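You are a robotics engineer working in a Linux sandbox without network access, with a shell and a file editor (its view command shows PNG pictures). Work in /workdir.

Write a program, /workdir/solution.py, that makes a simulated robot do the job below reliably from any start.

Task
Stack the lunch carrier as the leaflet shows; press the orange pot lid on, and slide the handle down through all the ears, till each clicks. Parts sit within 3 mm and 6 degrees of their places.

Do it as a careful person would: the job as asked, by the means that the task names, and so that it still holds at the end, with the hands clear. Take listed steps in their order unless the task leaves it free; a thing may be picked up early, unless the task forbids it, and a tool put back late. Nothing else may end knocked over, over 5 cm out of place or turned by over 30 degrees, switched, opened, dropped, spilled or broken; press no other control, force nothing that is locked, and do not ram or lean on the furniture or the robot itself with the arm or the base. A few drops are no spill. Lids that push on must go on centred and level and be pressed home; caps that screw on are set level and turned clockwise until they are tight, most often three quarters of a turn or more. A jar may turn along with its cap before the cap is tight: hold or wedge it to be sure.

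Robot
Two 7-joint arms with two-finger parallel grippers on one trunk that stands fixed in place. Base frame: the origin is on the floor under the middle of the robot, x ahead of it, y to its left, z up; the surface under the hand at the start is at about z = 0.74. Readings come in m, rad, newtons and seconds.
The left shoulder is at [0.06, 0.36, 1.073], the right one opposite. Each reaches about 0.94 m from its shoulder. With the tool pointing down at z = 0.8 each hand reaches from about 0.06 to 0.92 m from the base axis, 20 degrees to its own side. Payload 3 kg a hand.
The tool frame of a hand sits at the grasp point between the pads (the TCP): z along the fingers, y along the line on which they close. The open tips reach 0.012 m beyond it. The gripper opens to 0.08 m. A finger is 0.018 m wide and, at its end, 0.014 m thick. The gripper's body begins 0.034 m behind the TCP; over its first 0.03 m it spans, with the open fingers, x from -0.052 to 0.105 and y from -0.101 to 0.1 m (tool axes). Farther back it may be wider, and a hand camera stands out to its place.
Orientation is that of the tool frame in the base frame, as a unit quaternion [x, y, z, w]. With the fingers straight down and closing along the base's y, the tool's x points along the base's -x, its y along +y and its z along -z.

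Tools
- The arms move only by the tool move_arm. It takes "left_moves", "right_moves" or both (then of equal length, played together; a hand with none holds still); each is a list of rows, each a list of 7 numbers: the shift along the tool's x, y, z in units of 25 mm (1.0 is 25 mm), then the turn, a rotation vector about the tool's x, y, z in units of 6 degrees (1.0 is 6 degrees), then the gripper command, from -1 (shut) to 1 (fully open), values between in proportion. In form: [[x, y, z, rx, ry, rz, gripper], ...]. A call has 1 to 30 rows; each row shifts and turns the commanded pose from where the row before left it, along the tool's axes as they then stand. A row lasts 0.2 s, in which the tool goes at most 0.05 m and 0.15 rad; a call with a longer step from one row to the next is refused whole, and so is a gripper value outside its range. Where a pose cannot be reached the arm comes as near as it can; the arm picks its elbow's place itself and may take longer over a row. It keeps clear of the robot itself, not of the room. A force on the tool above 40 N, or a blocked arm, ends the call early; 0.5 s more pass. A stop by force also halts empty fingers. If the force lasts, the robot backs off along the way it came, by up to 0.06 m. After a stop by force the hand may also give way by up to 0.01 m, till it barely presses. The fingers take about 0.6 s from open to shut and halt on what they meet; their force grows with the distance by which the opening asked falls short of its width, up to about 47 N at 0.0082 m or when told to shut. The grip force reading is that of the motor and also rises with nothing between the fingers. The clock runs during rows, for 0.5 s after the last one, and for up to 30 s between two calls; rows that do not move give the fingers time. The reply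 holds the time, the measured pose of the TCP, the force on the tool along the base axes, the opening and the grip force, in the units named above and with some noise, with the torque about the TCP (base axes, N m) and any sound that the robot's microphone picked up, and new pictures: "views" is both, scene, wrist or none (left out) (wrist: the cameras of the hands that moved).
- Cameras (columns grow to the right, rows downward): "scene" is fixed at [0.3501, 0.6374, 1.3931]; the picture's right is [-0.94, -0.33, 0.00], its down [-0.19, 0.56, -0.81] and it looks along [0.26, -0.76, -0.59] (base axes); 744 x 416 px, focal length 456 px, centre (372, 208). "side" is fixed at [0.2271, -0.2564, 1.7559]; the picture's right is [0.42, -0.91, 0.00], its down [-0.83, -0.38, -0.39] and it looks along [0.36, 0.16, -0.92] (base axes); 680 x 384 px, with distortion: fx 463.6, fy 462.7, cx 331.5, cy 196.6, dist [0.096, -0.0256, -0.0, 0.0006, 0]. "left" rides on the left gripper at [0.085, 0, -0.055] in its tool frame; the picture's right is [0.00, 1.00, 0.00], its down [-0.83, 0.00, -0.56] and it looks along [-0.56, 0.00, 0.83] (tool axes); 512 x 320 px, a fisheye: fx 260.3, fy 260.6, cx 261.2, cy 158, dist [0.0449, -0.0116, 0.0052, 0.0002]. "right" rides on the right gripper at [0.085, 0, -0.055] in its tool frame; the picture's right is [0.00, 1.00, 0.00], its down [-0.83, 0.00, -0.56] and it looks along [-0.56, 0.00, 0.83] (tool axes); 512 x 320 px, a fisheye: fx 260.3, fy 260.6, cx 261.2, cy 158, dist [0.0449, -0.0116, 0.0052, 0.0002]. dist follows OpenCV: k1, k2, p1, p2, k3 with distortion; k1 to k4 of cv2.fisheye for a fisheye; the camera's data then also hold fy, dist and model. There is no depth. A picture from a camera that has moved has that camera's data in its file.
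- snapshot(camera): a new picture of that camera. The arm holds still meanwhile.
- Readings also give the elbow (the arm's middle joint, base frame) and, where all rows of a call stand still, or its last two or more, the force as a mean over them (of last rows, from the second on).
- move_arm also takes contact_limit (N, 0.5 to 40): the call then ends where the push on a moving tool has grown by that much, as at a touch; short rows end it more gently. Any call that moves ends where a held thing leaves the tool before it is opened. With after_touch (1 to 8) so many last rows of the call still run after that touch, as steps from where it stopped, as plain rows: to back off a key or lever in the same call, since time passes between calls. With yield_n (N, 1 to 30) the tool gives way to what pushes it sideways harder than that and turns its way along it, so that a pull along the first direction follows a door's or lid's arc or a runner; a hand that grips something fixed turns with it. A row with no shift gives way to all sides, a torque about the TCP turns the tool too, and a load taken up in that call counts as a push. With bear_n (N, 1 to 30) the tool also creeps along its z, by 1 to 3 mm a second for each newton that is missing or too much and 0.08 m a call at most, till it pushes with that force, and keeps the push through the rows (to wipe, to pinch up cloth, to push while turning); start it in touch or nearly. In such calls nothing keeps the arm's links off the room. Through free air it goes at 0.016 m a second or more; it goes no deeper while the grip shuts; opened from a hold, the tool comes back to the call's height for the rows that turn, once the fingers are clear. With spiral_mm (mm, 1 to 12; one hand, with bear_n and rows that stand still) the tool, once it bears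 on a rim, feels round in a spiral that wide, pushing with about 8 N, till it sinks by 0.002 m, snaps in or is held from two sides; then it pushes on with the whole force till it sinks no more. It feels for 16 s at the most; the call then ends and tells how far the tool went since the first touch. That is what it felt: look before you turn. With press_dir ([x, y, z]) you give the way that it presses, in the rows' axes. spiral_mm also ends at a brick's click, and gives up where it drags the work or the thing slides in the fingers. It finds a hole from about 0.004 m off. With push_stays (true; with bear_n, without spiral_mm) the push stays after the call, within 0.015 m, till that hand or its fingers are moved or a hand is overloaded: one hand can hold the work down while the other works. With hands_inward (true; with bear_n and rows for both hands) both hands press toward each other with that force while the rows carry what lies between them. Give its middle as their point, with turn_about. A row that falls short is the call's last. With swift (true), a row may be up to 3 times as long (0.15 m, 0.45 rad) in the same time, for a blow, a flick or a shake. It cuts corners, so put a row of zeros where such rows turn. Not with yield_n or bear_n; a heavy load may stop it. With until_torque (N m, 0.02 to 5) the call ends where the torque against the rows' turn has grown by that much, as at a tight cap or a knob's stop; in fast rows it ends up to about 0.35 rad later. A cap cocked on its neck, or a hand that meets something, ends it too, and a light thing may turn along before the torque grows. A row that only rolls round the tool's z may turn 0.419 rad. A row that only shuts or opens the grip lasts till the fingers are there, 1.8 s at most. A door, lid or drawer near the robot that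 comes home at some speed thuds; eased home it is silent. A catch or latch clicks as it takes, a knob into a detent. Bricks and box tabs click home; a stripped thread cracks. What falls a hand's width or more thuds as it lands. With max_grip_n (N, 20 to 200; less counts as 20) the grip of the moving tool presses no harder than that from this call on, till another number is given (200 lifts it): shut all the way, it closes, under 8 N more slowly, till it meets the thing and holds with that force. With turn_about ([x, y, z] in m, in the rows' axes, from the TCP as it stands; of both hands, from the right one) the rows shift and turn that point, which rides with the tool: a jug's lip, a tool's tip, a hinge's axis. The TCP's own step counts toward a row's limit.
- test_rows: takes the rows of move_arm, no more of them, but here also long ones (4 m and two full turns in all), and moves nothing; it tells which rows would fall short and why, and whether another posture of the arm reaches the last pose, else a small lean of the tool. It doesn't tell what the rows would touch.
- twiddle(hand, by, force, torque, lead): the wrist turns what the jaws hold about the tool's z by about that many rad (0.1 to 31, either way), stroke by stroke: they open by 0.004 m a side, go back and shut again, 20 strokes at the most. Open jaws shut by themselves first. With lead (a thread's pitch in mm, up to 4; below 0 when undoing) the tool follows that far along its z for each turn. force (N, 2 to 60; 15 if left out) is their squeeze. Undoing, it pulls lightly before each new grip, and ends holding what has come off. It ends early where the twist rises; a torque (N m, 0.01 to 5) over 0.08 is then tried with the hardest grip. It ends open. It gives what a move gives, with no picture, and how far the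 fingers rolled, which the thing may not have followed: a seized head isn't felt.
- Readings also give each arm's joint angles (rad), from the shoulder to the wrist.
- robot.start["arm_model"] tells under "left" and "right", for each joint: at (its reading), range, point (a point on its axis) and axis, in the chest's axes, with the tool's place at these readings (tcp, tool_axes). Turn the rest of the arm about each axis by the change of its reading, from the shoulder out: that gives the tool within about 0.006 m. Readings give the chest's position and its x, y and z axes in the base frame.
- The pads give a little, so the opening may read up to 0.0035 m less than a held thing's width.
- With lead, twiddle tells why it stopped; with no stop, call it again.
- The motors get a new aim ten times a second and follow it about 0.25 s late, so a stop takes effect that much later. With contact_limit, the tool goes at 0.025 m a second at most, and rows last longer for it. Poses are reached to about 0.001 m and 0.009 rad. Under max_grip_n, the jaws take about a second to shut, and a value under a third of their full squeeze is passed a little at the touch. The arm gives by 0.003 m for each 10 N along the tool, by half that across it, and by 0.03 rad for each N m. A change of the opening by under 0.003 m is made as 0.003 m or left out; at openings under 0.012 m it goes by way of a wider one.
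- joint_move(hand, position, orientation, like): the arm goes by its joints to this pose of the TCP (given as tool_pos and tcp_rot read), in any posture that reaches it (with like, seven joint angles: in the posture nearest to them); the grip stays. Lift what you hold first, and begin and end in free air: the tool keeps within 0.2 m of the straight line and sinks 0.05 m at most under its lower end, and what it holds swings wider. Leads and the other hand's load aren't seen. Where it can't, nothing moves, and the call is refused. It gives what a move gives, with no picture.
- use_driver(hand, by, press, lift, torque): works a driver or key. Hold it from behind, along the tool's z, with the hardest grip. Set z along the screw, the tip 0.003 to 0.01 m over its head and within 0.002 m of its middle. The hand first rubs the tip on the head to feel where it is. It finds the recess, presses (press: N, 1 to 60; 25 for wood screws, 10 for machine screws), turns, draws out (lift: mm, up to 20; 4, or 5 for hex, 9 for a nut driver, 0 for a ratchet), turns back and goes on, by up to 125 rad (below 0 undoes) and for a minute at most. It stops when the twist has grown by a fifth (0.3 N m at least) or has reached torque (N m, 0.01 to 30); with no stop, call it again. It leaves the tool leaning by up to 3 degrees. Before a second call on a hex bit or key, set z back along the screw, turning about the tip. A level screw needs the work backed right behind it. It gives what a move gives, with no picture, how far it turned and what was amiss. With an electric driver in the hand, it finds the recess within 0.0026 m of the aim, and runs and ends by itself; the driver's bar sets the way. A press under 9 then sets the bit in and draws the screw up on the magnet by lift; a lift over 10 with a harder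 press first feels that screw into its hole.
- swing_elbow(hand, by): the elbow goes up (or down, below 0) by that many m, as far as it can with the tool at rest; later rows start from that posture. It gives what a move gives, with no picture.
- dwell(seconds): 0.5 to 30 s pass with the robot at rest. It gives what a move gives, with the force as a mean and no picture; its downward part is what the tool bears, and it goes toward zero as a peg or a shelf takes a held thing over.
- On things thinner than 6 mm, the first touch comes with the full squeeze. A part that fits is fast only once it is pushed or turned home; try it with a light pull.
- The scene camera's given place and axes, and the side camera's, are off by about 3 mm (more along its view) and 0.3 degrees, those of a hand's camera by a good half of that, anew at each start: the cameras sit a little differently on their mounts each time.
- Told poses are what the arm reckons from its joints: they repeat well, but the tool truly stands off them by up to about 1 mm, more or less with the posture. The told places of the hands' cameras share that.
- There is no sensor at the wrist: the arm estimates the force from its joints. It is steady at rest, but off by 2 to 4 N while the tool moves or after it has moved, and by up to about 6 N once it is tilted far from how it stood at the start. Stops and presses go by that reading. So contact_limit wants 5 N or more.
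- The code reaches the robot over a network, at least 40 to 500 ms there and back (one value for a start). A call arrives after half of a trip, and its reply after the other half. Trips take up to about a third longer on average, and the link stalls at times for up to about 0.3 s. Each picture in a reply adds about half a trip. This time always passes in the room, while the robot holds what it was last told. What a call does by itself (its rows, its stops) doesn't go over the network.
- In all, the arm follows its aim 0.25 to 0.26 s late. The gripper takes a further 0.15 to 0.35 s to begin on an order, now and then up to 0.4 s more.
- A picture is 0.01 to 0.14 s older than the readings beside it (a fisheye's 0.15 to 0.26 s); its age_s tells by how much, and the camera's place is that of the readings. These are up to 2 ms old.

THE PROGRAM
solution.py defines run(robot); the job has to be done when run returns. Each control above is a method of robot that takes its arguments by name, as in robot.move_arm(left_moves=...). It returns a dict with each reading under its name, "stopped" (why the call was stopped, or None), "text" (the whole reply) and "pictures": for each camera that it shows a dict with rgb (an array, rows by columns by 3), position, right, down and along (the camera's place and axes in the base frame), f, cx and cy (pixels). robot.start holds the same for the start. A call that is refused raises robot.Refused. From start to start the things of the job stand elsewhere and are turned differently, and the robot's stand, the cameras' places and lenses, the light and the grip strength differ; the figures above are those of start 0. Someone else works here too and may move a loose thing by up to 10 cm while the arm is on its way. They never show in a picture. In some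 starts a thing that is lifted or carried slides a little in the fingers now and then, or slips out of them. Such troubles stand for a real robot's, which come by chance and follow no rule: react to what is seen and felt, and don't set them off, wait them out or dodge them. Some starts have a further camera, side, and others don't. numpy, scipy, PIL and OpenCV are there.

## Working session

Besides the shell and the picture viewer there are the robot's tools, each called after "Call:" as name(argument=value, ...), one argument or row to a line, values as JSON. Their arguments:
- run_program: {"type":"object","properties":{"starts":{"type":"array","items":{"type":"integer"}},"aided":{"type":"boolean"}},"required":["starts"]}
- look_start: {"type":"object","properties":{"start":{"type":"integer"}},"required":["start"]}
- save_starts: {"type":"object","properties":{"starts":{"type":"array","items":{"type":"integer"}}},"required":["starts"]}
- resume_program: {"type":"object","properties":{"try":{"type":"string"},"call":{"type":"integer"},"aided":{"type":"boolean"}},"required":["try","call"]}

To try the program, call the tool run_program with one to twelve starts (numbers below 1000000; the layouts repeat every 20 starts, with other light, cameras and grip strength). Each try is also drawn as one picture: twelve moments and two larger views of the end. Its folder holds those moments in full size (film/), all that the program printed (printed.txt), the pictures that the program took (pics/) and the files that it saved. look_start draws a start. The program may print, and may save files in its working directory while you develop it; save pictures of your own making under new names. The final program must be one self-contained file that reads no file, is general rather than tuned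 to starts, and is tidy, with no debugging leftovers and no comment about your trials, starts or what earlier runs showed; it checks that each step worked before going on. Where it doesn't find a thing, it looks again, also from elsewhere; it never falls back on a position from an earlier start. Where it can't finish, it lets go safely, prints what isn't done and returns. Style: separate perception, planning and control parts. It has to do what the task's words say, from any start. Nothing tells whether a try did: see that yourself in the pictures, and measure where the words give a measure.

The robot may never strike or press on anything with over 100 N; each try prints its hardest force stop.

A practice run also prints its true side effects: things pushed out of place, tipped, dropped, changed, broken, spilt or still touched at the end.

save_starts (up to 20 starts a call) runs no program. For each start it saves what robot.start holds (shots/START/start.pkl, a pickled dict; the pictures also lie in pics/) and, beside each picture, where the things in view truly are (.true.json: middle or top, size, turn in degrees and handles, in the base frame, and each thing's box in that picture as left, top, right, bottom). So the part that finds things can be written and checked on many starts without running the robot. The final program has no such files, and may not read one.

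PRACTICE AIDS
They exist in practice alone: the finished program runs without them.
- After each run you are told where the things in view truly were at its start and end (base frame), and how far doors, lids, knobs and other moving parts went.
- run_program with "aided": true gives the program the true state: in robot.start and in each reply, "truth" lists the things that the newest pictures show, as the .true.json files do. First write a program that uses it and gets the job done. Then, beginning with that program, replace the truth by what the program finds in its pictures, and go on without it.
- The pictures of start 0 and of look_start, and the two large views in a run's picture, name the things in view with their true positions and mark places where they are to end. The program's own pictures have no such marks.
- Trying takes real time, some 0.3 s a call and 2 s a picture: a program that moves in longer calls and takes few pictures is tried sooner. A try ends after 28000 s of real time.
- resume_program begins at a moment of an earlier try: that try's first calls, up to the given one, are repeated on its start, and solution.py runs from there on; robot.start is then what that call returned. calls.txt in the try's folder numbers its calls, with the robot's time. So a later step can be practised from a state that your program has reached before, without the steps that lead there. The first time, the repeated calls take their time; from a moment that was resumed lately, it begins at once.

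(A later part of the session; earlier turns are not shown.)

Call:
run_program(
  starts=[124,125,126,127,128,129,130,131,132,133,134,135],
)

```text
start 124: the program ran to its end; ended at 787 s after 362 calls; force stops 0; side effects: none; picture: runs/028_start124/film.png
truly, at the start (base frame, m): cream rice tin middle [0.768, -0.093, 0.779], turned 93.0 degrees; green vegetable tin middle [0.737, 0.117, 0.779], turned -90.0 degrees; yellow inner lid middle [0.774, 0.288, 0.761], turned -6.0 degrees; red tempeh tin middle [0.527, 0.07, 0.779], turned -171.0 degrees; sambal pot middle [0.561, -0.08, 0.766], turned 161.0 degrees; cream top lid middle [0.563, 0.332, 0.768], turned -40.0 degrees; orange pot lid middle [0.57, -0.173, 0.757], turned 54.0 degrees; strap handle middle [0.662, -0.313, 0.76], turned -90.0 degrees; grey work board middle [0.652, -0.083, 0.746], turned -90.0 degrees
truly, at the end (base frame, m): cream rice tin middle [0.725, -0.122, 0.779], turned 175.0 degrees; green vegetable tin middle [0.725, -0.122, 0.827], turned -5.0 degrees; yellow inner lid middle [0.724, -0.122, 0.836], turned 63.0 degrees; red tempeh tin middle [0.724, -0.122, 0.875], turned 175.0 degrees; sambal pot middle [0.723, -0.122, 0.868], turned 156.0 degrees; cream top lid middle [0.725, -0.122, 0.912], turned -57.0 degrees; orange pot lid middle [0.723, -0.122, 0.88], turned 20.0 degrees; strap handle middle [0.725, -0.122, 0.877], turned 174.0 degrees
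Setback with the green tin: the cream tin slipped out of the fingers.
Setback with the green tin: the green tin slipped out of the fingers.
Setback with the yellow inner lid: something is in the way of the yellow inner lid.
Setback with the cream top lid: the cream top lid slipped out of the fingers.
Setback with the cream top lid: the cream top lid slipped out of the fingers.
The carrier is stacked; the pot lid and the handle clicked.

start 125: the program ran to its end; ended at 699 s after 372 calls; force stops 0; side effects: none; picture: runs/028_start125/film.png
truly, at the start (base frame, m): cream rice tin middle [0.742, -0.05, 0.779], turned -89.0 degrees; green vegetable tin middle [0.783, 0.15, 0.779], turned -89.0 degrees; yellow inner lid middle [0.781, 0.305, 0.761], turned -89.0 degrees; red tempeh tin middle [0.623, 0.148, 0.779], turned -89.0 degrees; sambal pot middle [0.63, 0.008, 0.766], turned -39.0 degrees; cream top lid middle [0.593, 0.32, 0.768], turned 7.0 degrees; orange pot lid middle [0.646, -0.128, 0.757], turned -22.0 degrees; strap handle middle [0.715, -0.281, 0.76], turned -89.0 degrees; grey work board middle [0.702, -0.051, 0.746], turned -89.0 degrees
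truly, at the end (base frame, m): cream rice tin middle [0.76, -0.059, 0.779], turned -5.0 degrees; green vegetable tin middle [0.761, -0.06, 0.827], turned 175.0 degrees; yellow inner lid middle [0.76, -0.059, 0.836], turned -78.0 degrees; red tempeh tin middle [0.761, -0.059, 0.875], turned -4.0 degrees; sambal pot middle [0.761, -0.06, 0.868], turned -12.0 degrees; cream top lid middle [0.761, -0.059, 0.912], turned -11.0 degrees; orange pot lid middle [0.761, -0.06, 0.88], turned -48.0 degrees; strap handle middle [0.76, -0.059, 0.877], turned -5.0 degrees
Setback with the orange pot lid: the orange pot lid slipped out of the fingers.
Setback with the cream top lid: the cream top lid slipped out of the fingers.
Setback with the handle: the handle slipped out of the fingers.
Setback with the handle: the handle slipped out of the fingers.
The carrier is stacked; the pot lid and the handle clicked.

start 126: the program ran to its end; ended at 383 s after 231 calls; force stops 0; side effects: none; picture: runs/028_start126/film.png
truly, at the start (base frame, m): cream rice tin middle [0.71, -0.149, 0.779], turned 99.0 degrees; green vegetable tin middle [0.679, 0.015, 0.779], turned -89.0 degrees; yellow inner lid middle [0.676, 0.17, 0.761], turned -89.0 degrees; red tempeh tin middle [0.519, 0.012, 0.779], turned -89.0 degrees; sambal pot middle [0.493, -0.111, 0.766], turned -61.0 degrees; cream top lid middle [0.536, 0.233, 0.768], turned 99.0 degrees; orange pot lid middle [0.587, -0.239, 0.757], turned 140.0 degrees; strap handle middle [0.613, -0.416, 0.76], turned -89.0 degrees; grey work board middle [0.598, -0.186, 0.746], turned -89.0 degrees; lunch carrier leaflet middle [0.956, 0.05, 0.873], turned -99.0 degrees
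truly, at the end (base frame, m): cream rice tin middle [0.709, -0.15, 0.779], turned 175.0 degrees; green vegetable tin middle [0.709, -0.149, 0.827], turned 175.0 degrees; yellow inner lid middle [0.709, -0.15, 0.836], turned -66.0 degrees; red tempeh tin middle [0.708, -0.149, 0.875], turned 175.0 degrees; sambal pot middle [0.708, -0.149, 0.868], turned -66.0 degrees; cream top lid middle [0.709, -0.15, 0.912], turned 81.0 degrees; orange pot lid middle [0.708, -0.149, 0.88], turned 135.0 degrees; strap handle middle [0.709, -0.15, 0.877], turned 175.0 degrees
The carrier is stacked; the pot lid and the handle clicked.

start 127: the program ran to its end; ended at 530 s after 270 calls; force stops 0; side effects: none; picture: runs/028_start127/film.png
truly, at the start (base frame, m): cream rice tin middle [0.609, -0.093, 0.779], turned 117.0 degrees; green vegetable tin middle [0.585, 0.12, 0.779], turned -90.0 degrees; yellow inner lid middle [0.606, 0.294, 0.761], turned 34.0 degrees; red tempeh tin middle [0.406, 0.115, 0.779], turned 8.0 degrees; sambal pot middle [0.409, -0.023, 0.766], turned -7.0 degrees; cream top lid middle [0.408, 0.325, 0.768], turned -153.0 degrees; orange pot lid middle [0.44, -0.149, 0.757], turned -166.0 degrees; strap handle middle [0.51, -0.31, 0.76], turned -90.0 degrees; grey work board middle [0.5, -0.08, 0.746], turned -90.0 degrees; lunch carrier leaflet middle [0.869, 0.15, 0.873], turned -94.0 degrees
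truly, at the end (base frame, m): cream rice tin middle [0.609, -0.093, 0.779], turned 176.0 degrees; green vegetable tin middle [0.609, -0.092, 0.827], turned 175.0 degrees; yellow inner lid middle [0.609, -0.093, 0.836], turned 16.0 degrees; red tempeh tin middle [0.609, -0.093, 0.875], turned -4.0 degrees; sambal pot middle [0.609, -0.093, 0.868], turned 0.0 degrees; cream top lid middle [0.609, -0.092, 0.912], turned -168.0 degrees; orange pot lid middle [0.609, -0.093, 0.88], turned -171.0 degrees; strap handle middle [0.609, -0.093, 0.877], turned 176.0 degrees
Setback with the green tin: the green tin slipped out of the fingers.
Setback with the cream top lid: the cream top lid slipped out of the fingers.
The carrier is stacked; the pot lid and the handle clicked.

start 128: the program ran to its end; ended at 423 s after 208 calls; force stops 0; side effects: none; picture: runs/028_start128/film.png
truly, at the start (base frame, m): cream rice tin middle [0.659, -0.145, 0.779], turned 174.0 degrees; green vegetable tin middle [0.635, 0.121, 0.779], turned -91.0 degrees; yellow inner lid middle [0.637, 0.276, 0.761], turned -91.0 degrees; red tempeh tin middle [0.437, 0.055, 0.779], turned 7.0 degrees; sambal pot middle [0.449, -0.047, 0.766], turned -91.0 degrees; cream top lid middle [0.46, 0.297, 0.768], turned -167.0 degrees; orange pot lid middle [0.471, -0.132, 0.757], turned 61.0 degrees; strap handle middle [0.556, -0.308, 0.76], turned -91.0 degrees; grey work board middle [0.548, -0.078, 0.746], turned -91.0 degrees; lunch carrier leaflet middle [0.899, 0.141, 0.873], turned -97.0 degrees
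truly, at the end (base frame, m): cream rice tin middle [0.658, -0.145, 0.779], turned 175.0 degrees; green vegetable tin middle [0.658, -0.145, 0.827], turned 176.0 degrees; red tempeh tin middle [0.658, -0.146, 0.875], turned -4.0 degrees; sambal pot middle [0.658, -0.147, 0.868], turned -94.0 degrees; cream top lid middle [0.658, -0.146, 0.912], turned 143.0 degrees; orange pot lid middle [0.658, -0.147, 0.88], turned 57.0 degrees; strap handle middle [0.658, -0.145, 0.877], turned 176.0 degrees
Setback with the cream top lid: the cream top lid is not where it was.
The carrier is stacked; the pot lid and the handle clicked.

start 129: the program ran to its end; ended at 348 s after 209 calls; force stops 0; side effects: none; picture: runs/028_start129/film.png
truly, at the start (base frame, m): cream rice tin middle [0.602, -0.276, 0.779], turned -105.0 degrees; green vegetable tin middle [0.635, -0.03, 0.779], turned -90.0 degrees; yellow inner lid middle [0.669, 0.13, 0.761], turned 119.0 degrees; red tempeh tin middle [0.441, -0.054, 0.779], turned 135.0 degrees; sambal pot middle [0.45, -0.2, 0.766], turned -90.0 degrees; cream top lid middle [0.456, 0.194, 0.768], turned -9.0 degrees; orange pot lid middle [0.45, -0.29, 0.757], turned -90.0 degrees; strap handle middle [0.56, -0.46, 0.76], turned -90.0 degrees; grey work board middle [0.55, -0.23, 0.746], turned -90.0 degrees
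truly, at the end (base frame, m): cream rice tin middle [0.601, -0.275, 0.779], turned 176.0 degrees; green vegetable tin middle [0.6, -0.274, 0.827], turned 176.0 degrees; yellow inner lid middle [0.6, -0.275, 0.836], turned 114.0 degrees; red tempeh tin middle [0.601, -0.275, 0.875], turned 177.0 degrees; sambal pot middle [0.601, -0.275, 0.868], turned -94.0 degrees; cream top lid middle [0.601, -0.276, 0.912], turned -26.0 degrees; orange pot lid middle [0.601, -0.275, 0.88], turned -79.0 degrees; strap handle middle [0.601, -0.275, 0.877], turned 176.0 degrees
The carrier is stacked; the pot lid and the handle clicked.

start 130: the program ran to its end; ended at 445 s after 230 calls; force stops 0; side effects: none; picture: runs/028_start130/film.png
truly, at the start (base frame, m): cream rice tin middle [0.551, -0.11, 0.779], turned -85.0 degrees; green vegetable tin middle [0.583, 0.139, 0.779], turned -90.0 degrees; yellow inner lid middle [0.582, 0.294, 0.761], turned -90.0 degrees; red tempeh tin middle [0.423, 0.138, 0.779], turned -90.0 degrees; sambal pot middle [0.431, 0.007, 0.766], turned -171.0 degrees; cream top lid middle [0.397, 0.31, 0.768], turned -136.0 degrees; orange pot lid middle [0.398, -0.122, 0.757], turned -90.0 degrees; strap handle middle [0.508, -0.292, 0.76], turned -90.0 degrees; lunch carrier leaflet middle [0.816, 0.185, 0.873], turned -94.0 degrees; grey work board middle [0.498, -0.062, 0.746], turned -90.0 degrees
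truly, at the end (base frame, m): cream rice tin middle [0.531, -0.14, 0.779], turned -6.0 degrees; green vegetable tin middle [0.531, -0.14, 0.827], turned 175.0 degrees; yellow inner lid middle [0.53, -0.14, 0.836], turned -108.0 degrees; red tempeh tin middle [0.531, -0.141, 0.875], turned 176.0 degrees; sambal pot middle [0.531, -0.141, 0.868], turned -175.0 degrees; cream top lid middle [0.53, -0.14, 0.912], turned -155.0 degrees; orange pot lid middle [0.531, -0.141, 0.88], turned -95.0 degrees; strap handle middle [0.531, -0.14, 0.877], turned 176.0 degrees
Setback with the green tin: the cream tin has moved.
The carrier is stacked; the pot lid and the handle clicked.

start 131: the program ran to its end; ended at 542 s after 275 calls; force stops 0; side effects: none; picture: runs/028_start131/film.png
truly, at the start (base frame, m): cream rice tin middle [0.668, -0.164, 0.779], turned -89.0 degrees; green vegetable tin middle [0.633, 0.107, 0.779], turned -90.0 degrees; yellow inner lid middle [0.633, 0.262, 0.761], turned -90.0 degrees; red tempeh tin middle [0.449, 0.061, 0.779], turned 84.0 degrees; sambal pot middle [0.445, -0.05, 0.766], turned -76.0 degrees; cream top lid middle [0.491, 0.291, 0.768], turned 47.0 degrees; orange pot lid middle [0.485, -0.166, 0.757], turned -132.0 degrees; strap handle middle [0.555, -0.323, 0.76], turned -90.0 degrees; lunch carrier leaflet middle [0.91, 0.163, 0.873], turned -89.0 degrees; grey work board middle [0.547, -0.093, 0.746], turned -90.0 degrees
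truly, at the end (base frame, m): cream rice tin middle [0.667, -0.164, 0.779], turned -5.0 degrees; green vegetable tin middle [0.667, -0.164, 0.827], turned 174.0 degrees; yellow inner lid middle [0.666, -0.163, 0.836], turned -97.0 degrees; red tempeh tin middle [0.667, -0.164, 0.875], turned -5.0 degrees; sambal pot middle [0.667, -0.163, 0.868], turned -80.0 degrees; cream top lid middle [0.667, -0.164, 0.912], turned 29.0 degrees; orange pot lid middle [0.667, -0.163, 0.88], turned -136.0 degrees; strap handle middle [0.667, -0.164, 0.877], turned 175.0 degrees
Setback with the yellow inner lid: the yellow inner lid has moved.
Setback with the handle: the handle slipped out of the fingers.
The carrier is stacked; the pot lid and the handle clicked.

start 132: the program ran to its end; ended at 364 s after 213 calls; force stops 0; side effects: none; picture: runs/028_start132/film.png
truly, at the start (base frame, m): cream rice tin middle [0.542, -0.201, 0.779], turned -176.0 degrees; green vegetable tin middle [0.585, 0.02, 0.779], turned -90.0 degrees; yellow inner lid middle [0.585, 0.175, 0.761], turned -90.0 degrees; red tempeh tin middle [0.393, -0.005, 0.779], turned -26.0 degrees; sambal pot middle [0.428, -0.15, 0.766], turned -172.0 degrees; cream top lid middle [0.358, 0.243, 0.768], turned 73.0 degrees; orange pot lid middle [0.421, -0.218, 0.757], turned 6.0 degrees; strap handle middle [0.51, -0.41, 0.76], turned -90.0 degrees; grey work board middle [0.5, -0.18, 0.746], turned -90.0 degrees; lunch carrier leaflet middle [0.815, 0.052, 0.873], turned -92.0 degrees
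truly, at the end (base frame, m): cream rice tin middle [0.561, -0.201, 0.779], turned 175.0 degrees; green vegetable tin middle [0.56, -0.2, 0.827], turned 175.0 degrees; yellow inner lid middle [0.56, -0.199, 0.836], turned -96.0 degrees; red tempeh tin middle [0.56, -0.201, 0.875], turned -6.0 degrees; sambal pot middle [0.559, -0.2, 0.868], turned -150.0 degrees; cream top lid middle [0.561, -0.201, 0.912], turned 55.0 degrees; orange pot lid middle [0.559, -0.2, 0.88], turned -3.0 degrees; strap handle middle [0.561, -0.201, 0.877], turned 175.0 degrees
The carrier is stacked; the pot lid and the handle clicked.

start 133: the program ran to its end; ended at 443 s after 228 calls; force stops 0; side effects: none; picture: runs/028_start133/film.png
truly, at the start (base frame, m): cream rice tin middle [0.68, -0.157, 0.779], turned 107.0 degrees; green vegetable tin middle [0.691, 0.067, 0.779], turned -90.0 degrees; yellow inner lid middle [0.691, 0.222, 0.761], turned -90.0 degrees; red tempeh tin middle [0.512, 0.039, 0.779], turned 148.0 degrees; sambal pot middle [0.505, -0.102, 0.766], turned -90.0 degrees; cream top lid middle [0.521, 0.282, 0.768], turned -36.0 degrees; orange pot lid middle [0.521, -0.223, 0.757], turned -150.0 degrees; strap handle middle [0.614, -0.363, 0.76], turned -90.0 degrees; grey work board middle [0.605, -0.132, 0.746], turned -90.0 degrees; lunch carrier leaflet middle [0.896, 0.169, 0.873], turned -91.0 degrees
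truly, at the end (base frame, m): cream rice tin middle [0.679, -0.158, 0.779], turned 176.0 degrees; green vegetable tin middle [0.678, -0.158, 0.827], turned 176.0 degrees; yellow inner lid middle [0.679, -0.158, 0.836], turned -82.0 degrees; red tempeh tin middle [0.678, -0.159, 0.875], turned 176.0 degrees; sambal pot middle [0.679, -0.159, 0.868], turned -96.0 degrees; cream top lid middle [0.679, -0.159, 0.912], turned -58.0 degrees; orange pot lid middle [0.679, -0.159, 0.88], turned 173.0 degrees; strap handle middle [0.679, -0.158, 0.877], turned 176.0 degrees
The carrier is stacked; the pot lid and the handle clicked.

start 134: the program ran to its end; ended at 481 s after 240 calls; force stops 0; side effects: none; picture: runs/028_start134/film.png
truly, at the start (base frame, m): cream rice tin middle [0.752, -0.187, 0.779], turned -88.0 degrees; green vegetable tin middle [0.727, 0.001, 0.779], turned -89.0 degrees; yellow inner lid middle [0.759, 0.159, 0.761], turned -165.0 degrees; red tempeh tin middle [0.54, 0.0, 0.779], turned -110.0 degrees; sambal pot middle [0.616, -0.205, 0.766], turned 152.0 degrees; cream top lid middle [0.518, 0.179, 0.768], turned -67.0 degrees; orange pot lid middle [0.557, -0.272, 0.757], turned -178.0 degrees; strap handle middle [0.66, -0.43, 0.76], turned -89.0 degrees; grey work board middle [0.646, -0.2, 0.746], turned -89.0 degrees
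truly, at the end (base frame, m): cream rice tin middle [0.76, -0.187, 0.779], turned -6.0 degrees; green vegetable tin middle [0.761, -0.187, 0.827], turned -6.0 degrees; yellow inner lid middle [0.761, -0.187, 0.836], turned -136.0 degrees; red tempeh tin middle [0.761, -0.187, 0.875], turned 174.0 degrees; sambal pot middle [0.761, -0.187, 0.868], turned 146.0 degrees; cream top lid middle [0.761, -0.188, 0.912], turned -86.0 degrees; orange pot lid middle [0.761, -0.187, 0.88], turned -169.0 degrees; strap handle middle [0.76, -0.187, 0.877], turned 174.0 degrees
Setback with the green tin: the cream tin slipped out of the fingers.
The carrier is stacked; the pot lid and the handle clicked.

start 135: the program ran to its end; ended at 437 s after 230 calls; force stops 0; side effects: none; picture: runs/028_start135/film.png
truly, at the start (base frame, m): cream rice tin middle [0.645, -0.121, 0.779], turned -175.0 degrees; green vegetable tin middle [0.721, 0.06, 0.779], turned -84.0 degrees; yellow inner lid middle [0.675, 0.215, 0.761], turned -88.0 degrees; red tempeh tin middle [0.479, 0.032, 0.779], turned -93.0 degrees; sambal pot middle [0.527, -0.102, 0.766], turned 16.0 degrees; cream top lid middle [0.516, 0.232, 0.768], turned -54.0 degrees; orange pot lid middle [0.503, -0.205, 0.757], turned -88.0 degrees; strap handle middle [0.618, -0.372, 0.76], turned -88.0 degrees; lunch carrier leaflet middle [0.96, 0.097, 0.873], turned -86.0 degrees; grey work board middle [0.601, -0.142, 0.746], turned -88.0 degrees
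truly, at the end (base frame, m): cream rice tin middle [0.66, -0.14, 0.779], turned 175.0 degrees; green vegetable tin middle [0.66, -0.14, 0.827], turned -5.0 degrees; yellow inner lid middle [0.66, -0.139, 0.836], turned -106.0 degrees; red tempeh tin middle [0.66, -0.139, 0.875], turned 174.0 degrees; sambal pot middle [0.659, -0.14, 0.868], turned 38.0 degrees; cream top lid middle [0.659, -0.14, 0.912], turned -72.0 degrees; orange pot lid middle [0.659, -0.14, 0.88], turned -96.0 degrees; strap handle middle [0.66, -0.14, 0.877], turned 175.0 degrees
Setback with the handle: the handle is not where it was.
The carrier is stacked; the pot lid and the handle clicked.
```

View /workdir/runs/028_start124/film.png

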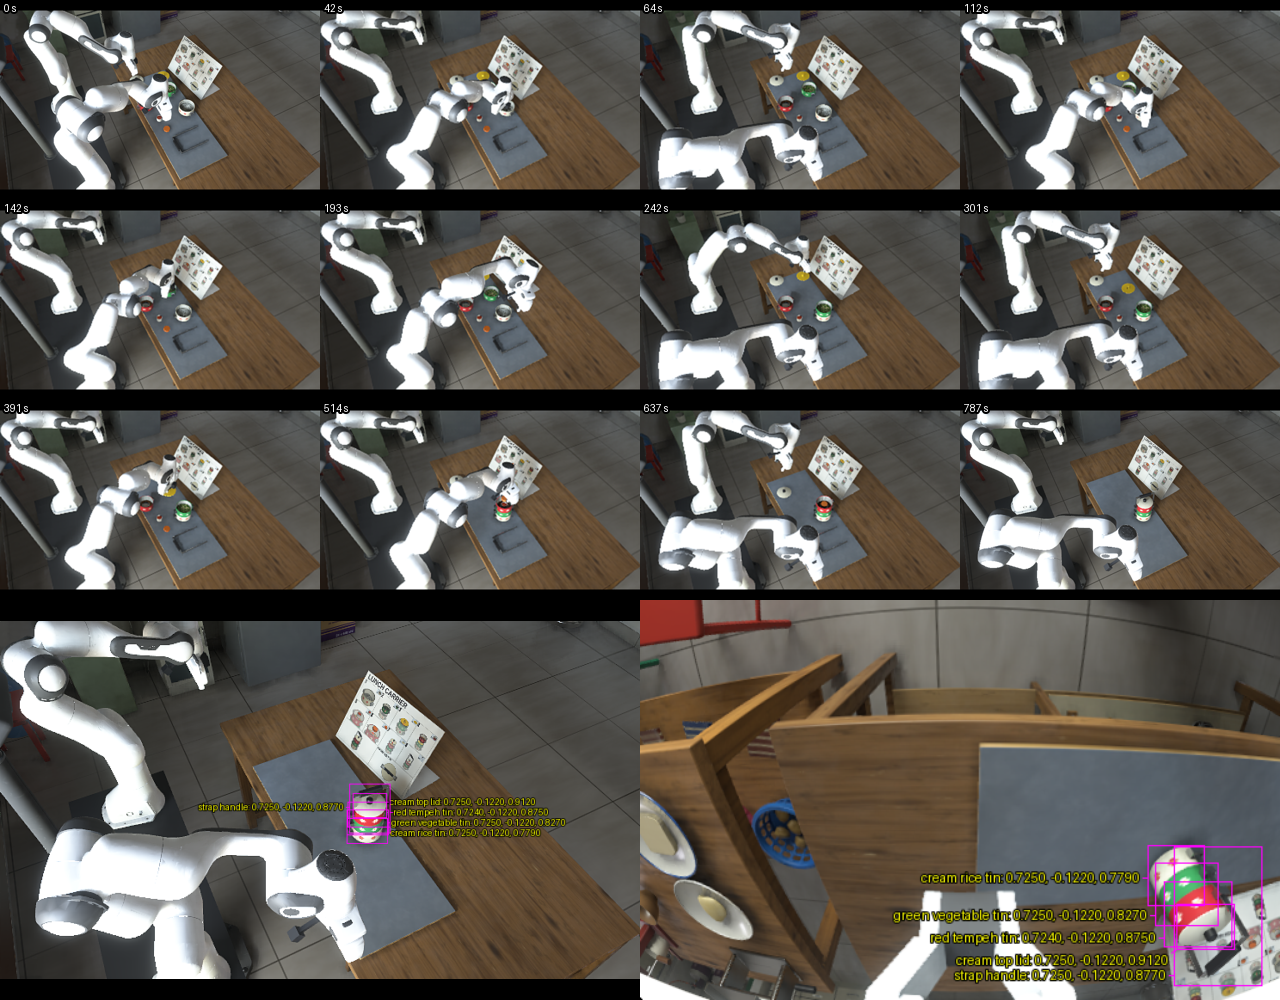

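View /workdir/runs/028_start128/film.png

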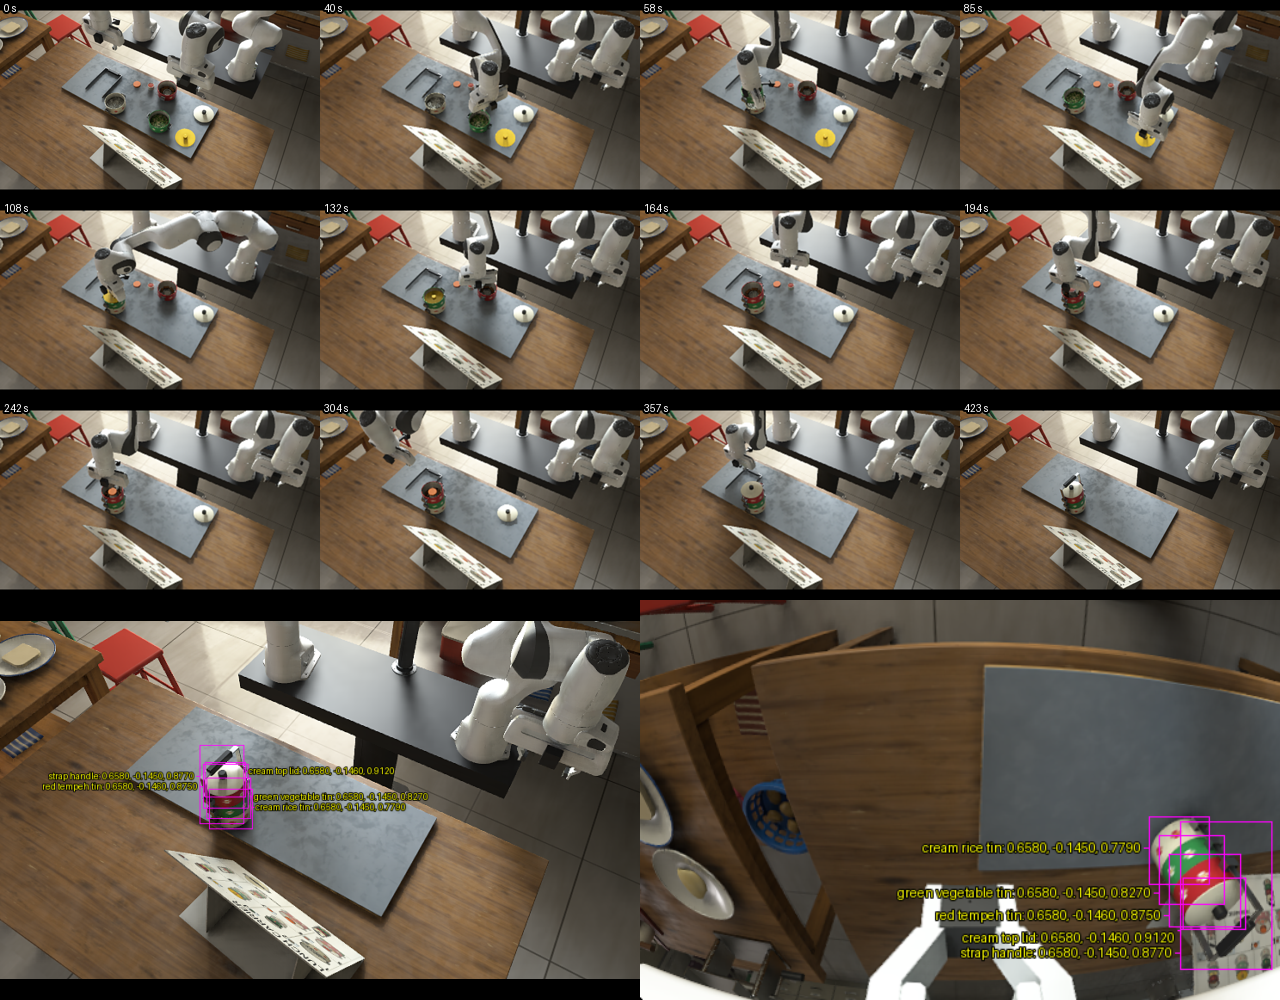

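```bash
cd /workdir && ls runs/028_start124 && cp solution.py tmp/final_028.py && head -c 1500 runs/028_start124/calls.txt; grep -c . runs/028_start124/calls.txt
```

```text
calls.txt
film
film.png
pics
printed.txt
solution.py
1 0.9 s move_arm
2 1.9 s move_arm
3 3.5 s move_arm
4 4.7 s move_arm
5 6.6 s move_arm
6 7.8 s move_arm
7 9.5 s move_arm
8 10.7 s move_arm
9 12.5 s move_arm
10 13.7 s move_arm
11 34.7 s move_arm
12 37.5 s move_arm
13 38.7 s move_arm
14 41.7 s move_arm
15 42.9 s move_arm
16 44.3 s move_arm
17 46.9 s move_arm
18 48.3 s move_arm
19 49.5 s move_arm
20 51.0 s move_arm
21 52.4 s move_arm
22 53.1 s move_arm
23 54.7 s move_arm
24 58.3 s move_arm
25 59.3 s move_arm
26 60.9 s move_arm
27 64.5 s move_arm
28 66.4 s move_arm
29 69.0 s move_arm
30 70.2 s move_arm
31 71.9 s move_arm
32 73.1 s move_arm
33 74.8 s move_arm
34 76.1 s move_arm
35 97.1 s move_arm
36 99.8 s move_arm
37 101.0 s move_arm
38 105.0 s move_arm
39 106.3 s move_arm
40 107.8 s move_arm
41 110.4 s move_arm
42 111.8 s move_arm
43 113.0 s move_arm
44 114.4 s move_arm
45 115.8 s move_arm
46 118.8 s move_arm
47 119.8 s move_arm
48 121.0 s move_arm
49 126.8 s move_arm
50 128.0 s move_arm
51 129.6 s move_arm
52 130.8 s move_arm
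53 134.5 s move_arm
54 135.7 s move_arm
55 138.9 s move_arm
56 140.1 s move_arm
57 141.6 s move_arm
58 144.3 s move_arm
59 145.7 s move_arm
60 146.9 s move_arm
61 148.3 s move_arm
62 150.1 s move_arm
63 151.8 s move_arm
64 153.4 s move_arm
65 157.6 s move_arm
66 158.6 s move_arm
67 160.4 s move_arm
68 163.3 s move_arm
69 164.5 s move_arm
70 167.2 s move_arm
71 168.4 s move_arm
72 170.2 s move_arm
73 171.4 s move_arm
74 173.2 s move_arm
75 174.4 s move_arm
76 193.4 s move_arm
77 195.4 s move_arm
78 196.7 s m362
```

```bash
cd /workdir && ls runs/028_start124/pics | grep png | tr '\n' ' ' | head -c 2500; echo; sed -n 95,150p runs/028_start124/calls.txt | awk '{printf "%s:%s ", $1,$2}'; ls runs/028_start124/film; cat mont.py | head -30
```

```text
000_left.png 000_right.png 000_scene.png 000_side.png 004_left.png 007_right.png 009_left.png 012_right.png 016_right.png 019_right.png 036_left.png 038_right.png 041_left.png 043_right.png 048_right.png 051_right.png 062_right.png 067_right.png 070_right.png 072_right.png 088_left.png 091_right.png 093_left.png 095_right.png 099_right.png 101_right.png 104_right.png 114_right.png 116_right.png 120_right.png 123_right.png 128_left.png 130_left.png 140_left.png 146_left.png 150_left.png 157_left.png 160_right.png 162_left.png 164_right.png 168_left.png 170_left.png 180_left.png 184_left.png 190_right.png 192_right.png 202_right.png 204_right.png 209_right.png 213_right.png 215_right.png 224_right.png 227_right.png 230_right.png 233_right.png 236_right.png 238_right.png 248_right.png 250_right.png 258_right.png 262_right.png 264_right.png 273_right.png 276_right.png 283_right.png 299_left.png 301_left.png 314_left.png 316_right.png 318_left.png 320_right.png 324_left.png 326_left.png 339_left.png 342_right.png 344_left.png 346_right.png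 350_right.png 353_right.png 362_right.png 364_right.png 367_right.png 370_right.png 372_right.png 376_right.png 378_right.png 387_right.png 391_right.png 
95:227.1 96:228.2 97:229.9 98:231.5 99:232.7 100:234.7 101:238.9 102:242.4 103:243.7 104:246.4 105:247.6 106:248.7 107:251.3 108:253.5 109:254.7 110:256.1 111:257.9 112:261.1 113:262.6 114:263.8 115:268.4 116:270.6 117:273.6 118:275.1 119:276.3 120:282.0 121:283.2 122:284.8 123:286.0 124:288.0 125:291.6 126:293.4 127:295.8 128:299.3 129:301.2 130:304.6 131:306.5 132:308.2 133:309.5 134:311.2 135:312.4 136:332.7 137:334.9 138:336.1 139:338.9 140:340.1 141:341.3 142:343.9 143:345.3 144:346.5 145:347.9 146:349.7 147:351.7 148:353.1 149:354.3 150:359.9 00_0s.png
01_42s.png
02_64s.png
03_112s.png
04_142s.png
05_193s.png
06_242s.png
07_301s.png
08_391s.png
09_514s.png
10_637s.png
11_787s.png
import sys,cv2,numpy as np
# usage: mont.py out cols scale rot files...
out,cols,sc,rot=sys.argv[1],int(sys.argv[2]),float(sys.argv[3]),int(sys.argv[4])
ims=[]
for f in sys.argv[5:]:
    im=cv2.imread(f)
    if rot: im=im[::-1,::-1]
    im=cv2.resize(im,None,fx=sc,fy=sc,interpolation=cv2.INTER_CUBIC if sc>1 else cv2.INTER_AREA)
    cv2.putText(im,f.split('/')[-1][:-4],(3,14),0,0.5,(0,255,255),1)
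    ims.append(im)
H=max(i.shape[0] for i in ims);W=max(i.shape[1] for i in ims)
ims=[cv2.copyMakeBorder(i,0,H-i.shape[0],0,W-i.shape[1],0) for i in ims]
while len(ims)%cols: ims.append(np.zeros_like(ims[0]))
cv2.imwrite(out,np.vstack([np.hstack(ims[j:j+cols]) for j in range(0,len(ims),cols)]))
```

```bash
cd /workdir/runs/028_start124/pics && python ../../../mont.py /workdir/tmp/m1.png 3 0.9 1 128_left.png 130_left.png 140_left.png 146_left.png 150_left.png 157_left.png
```

```text
(no output)
```

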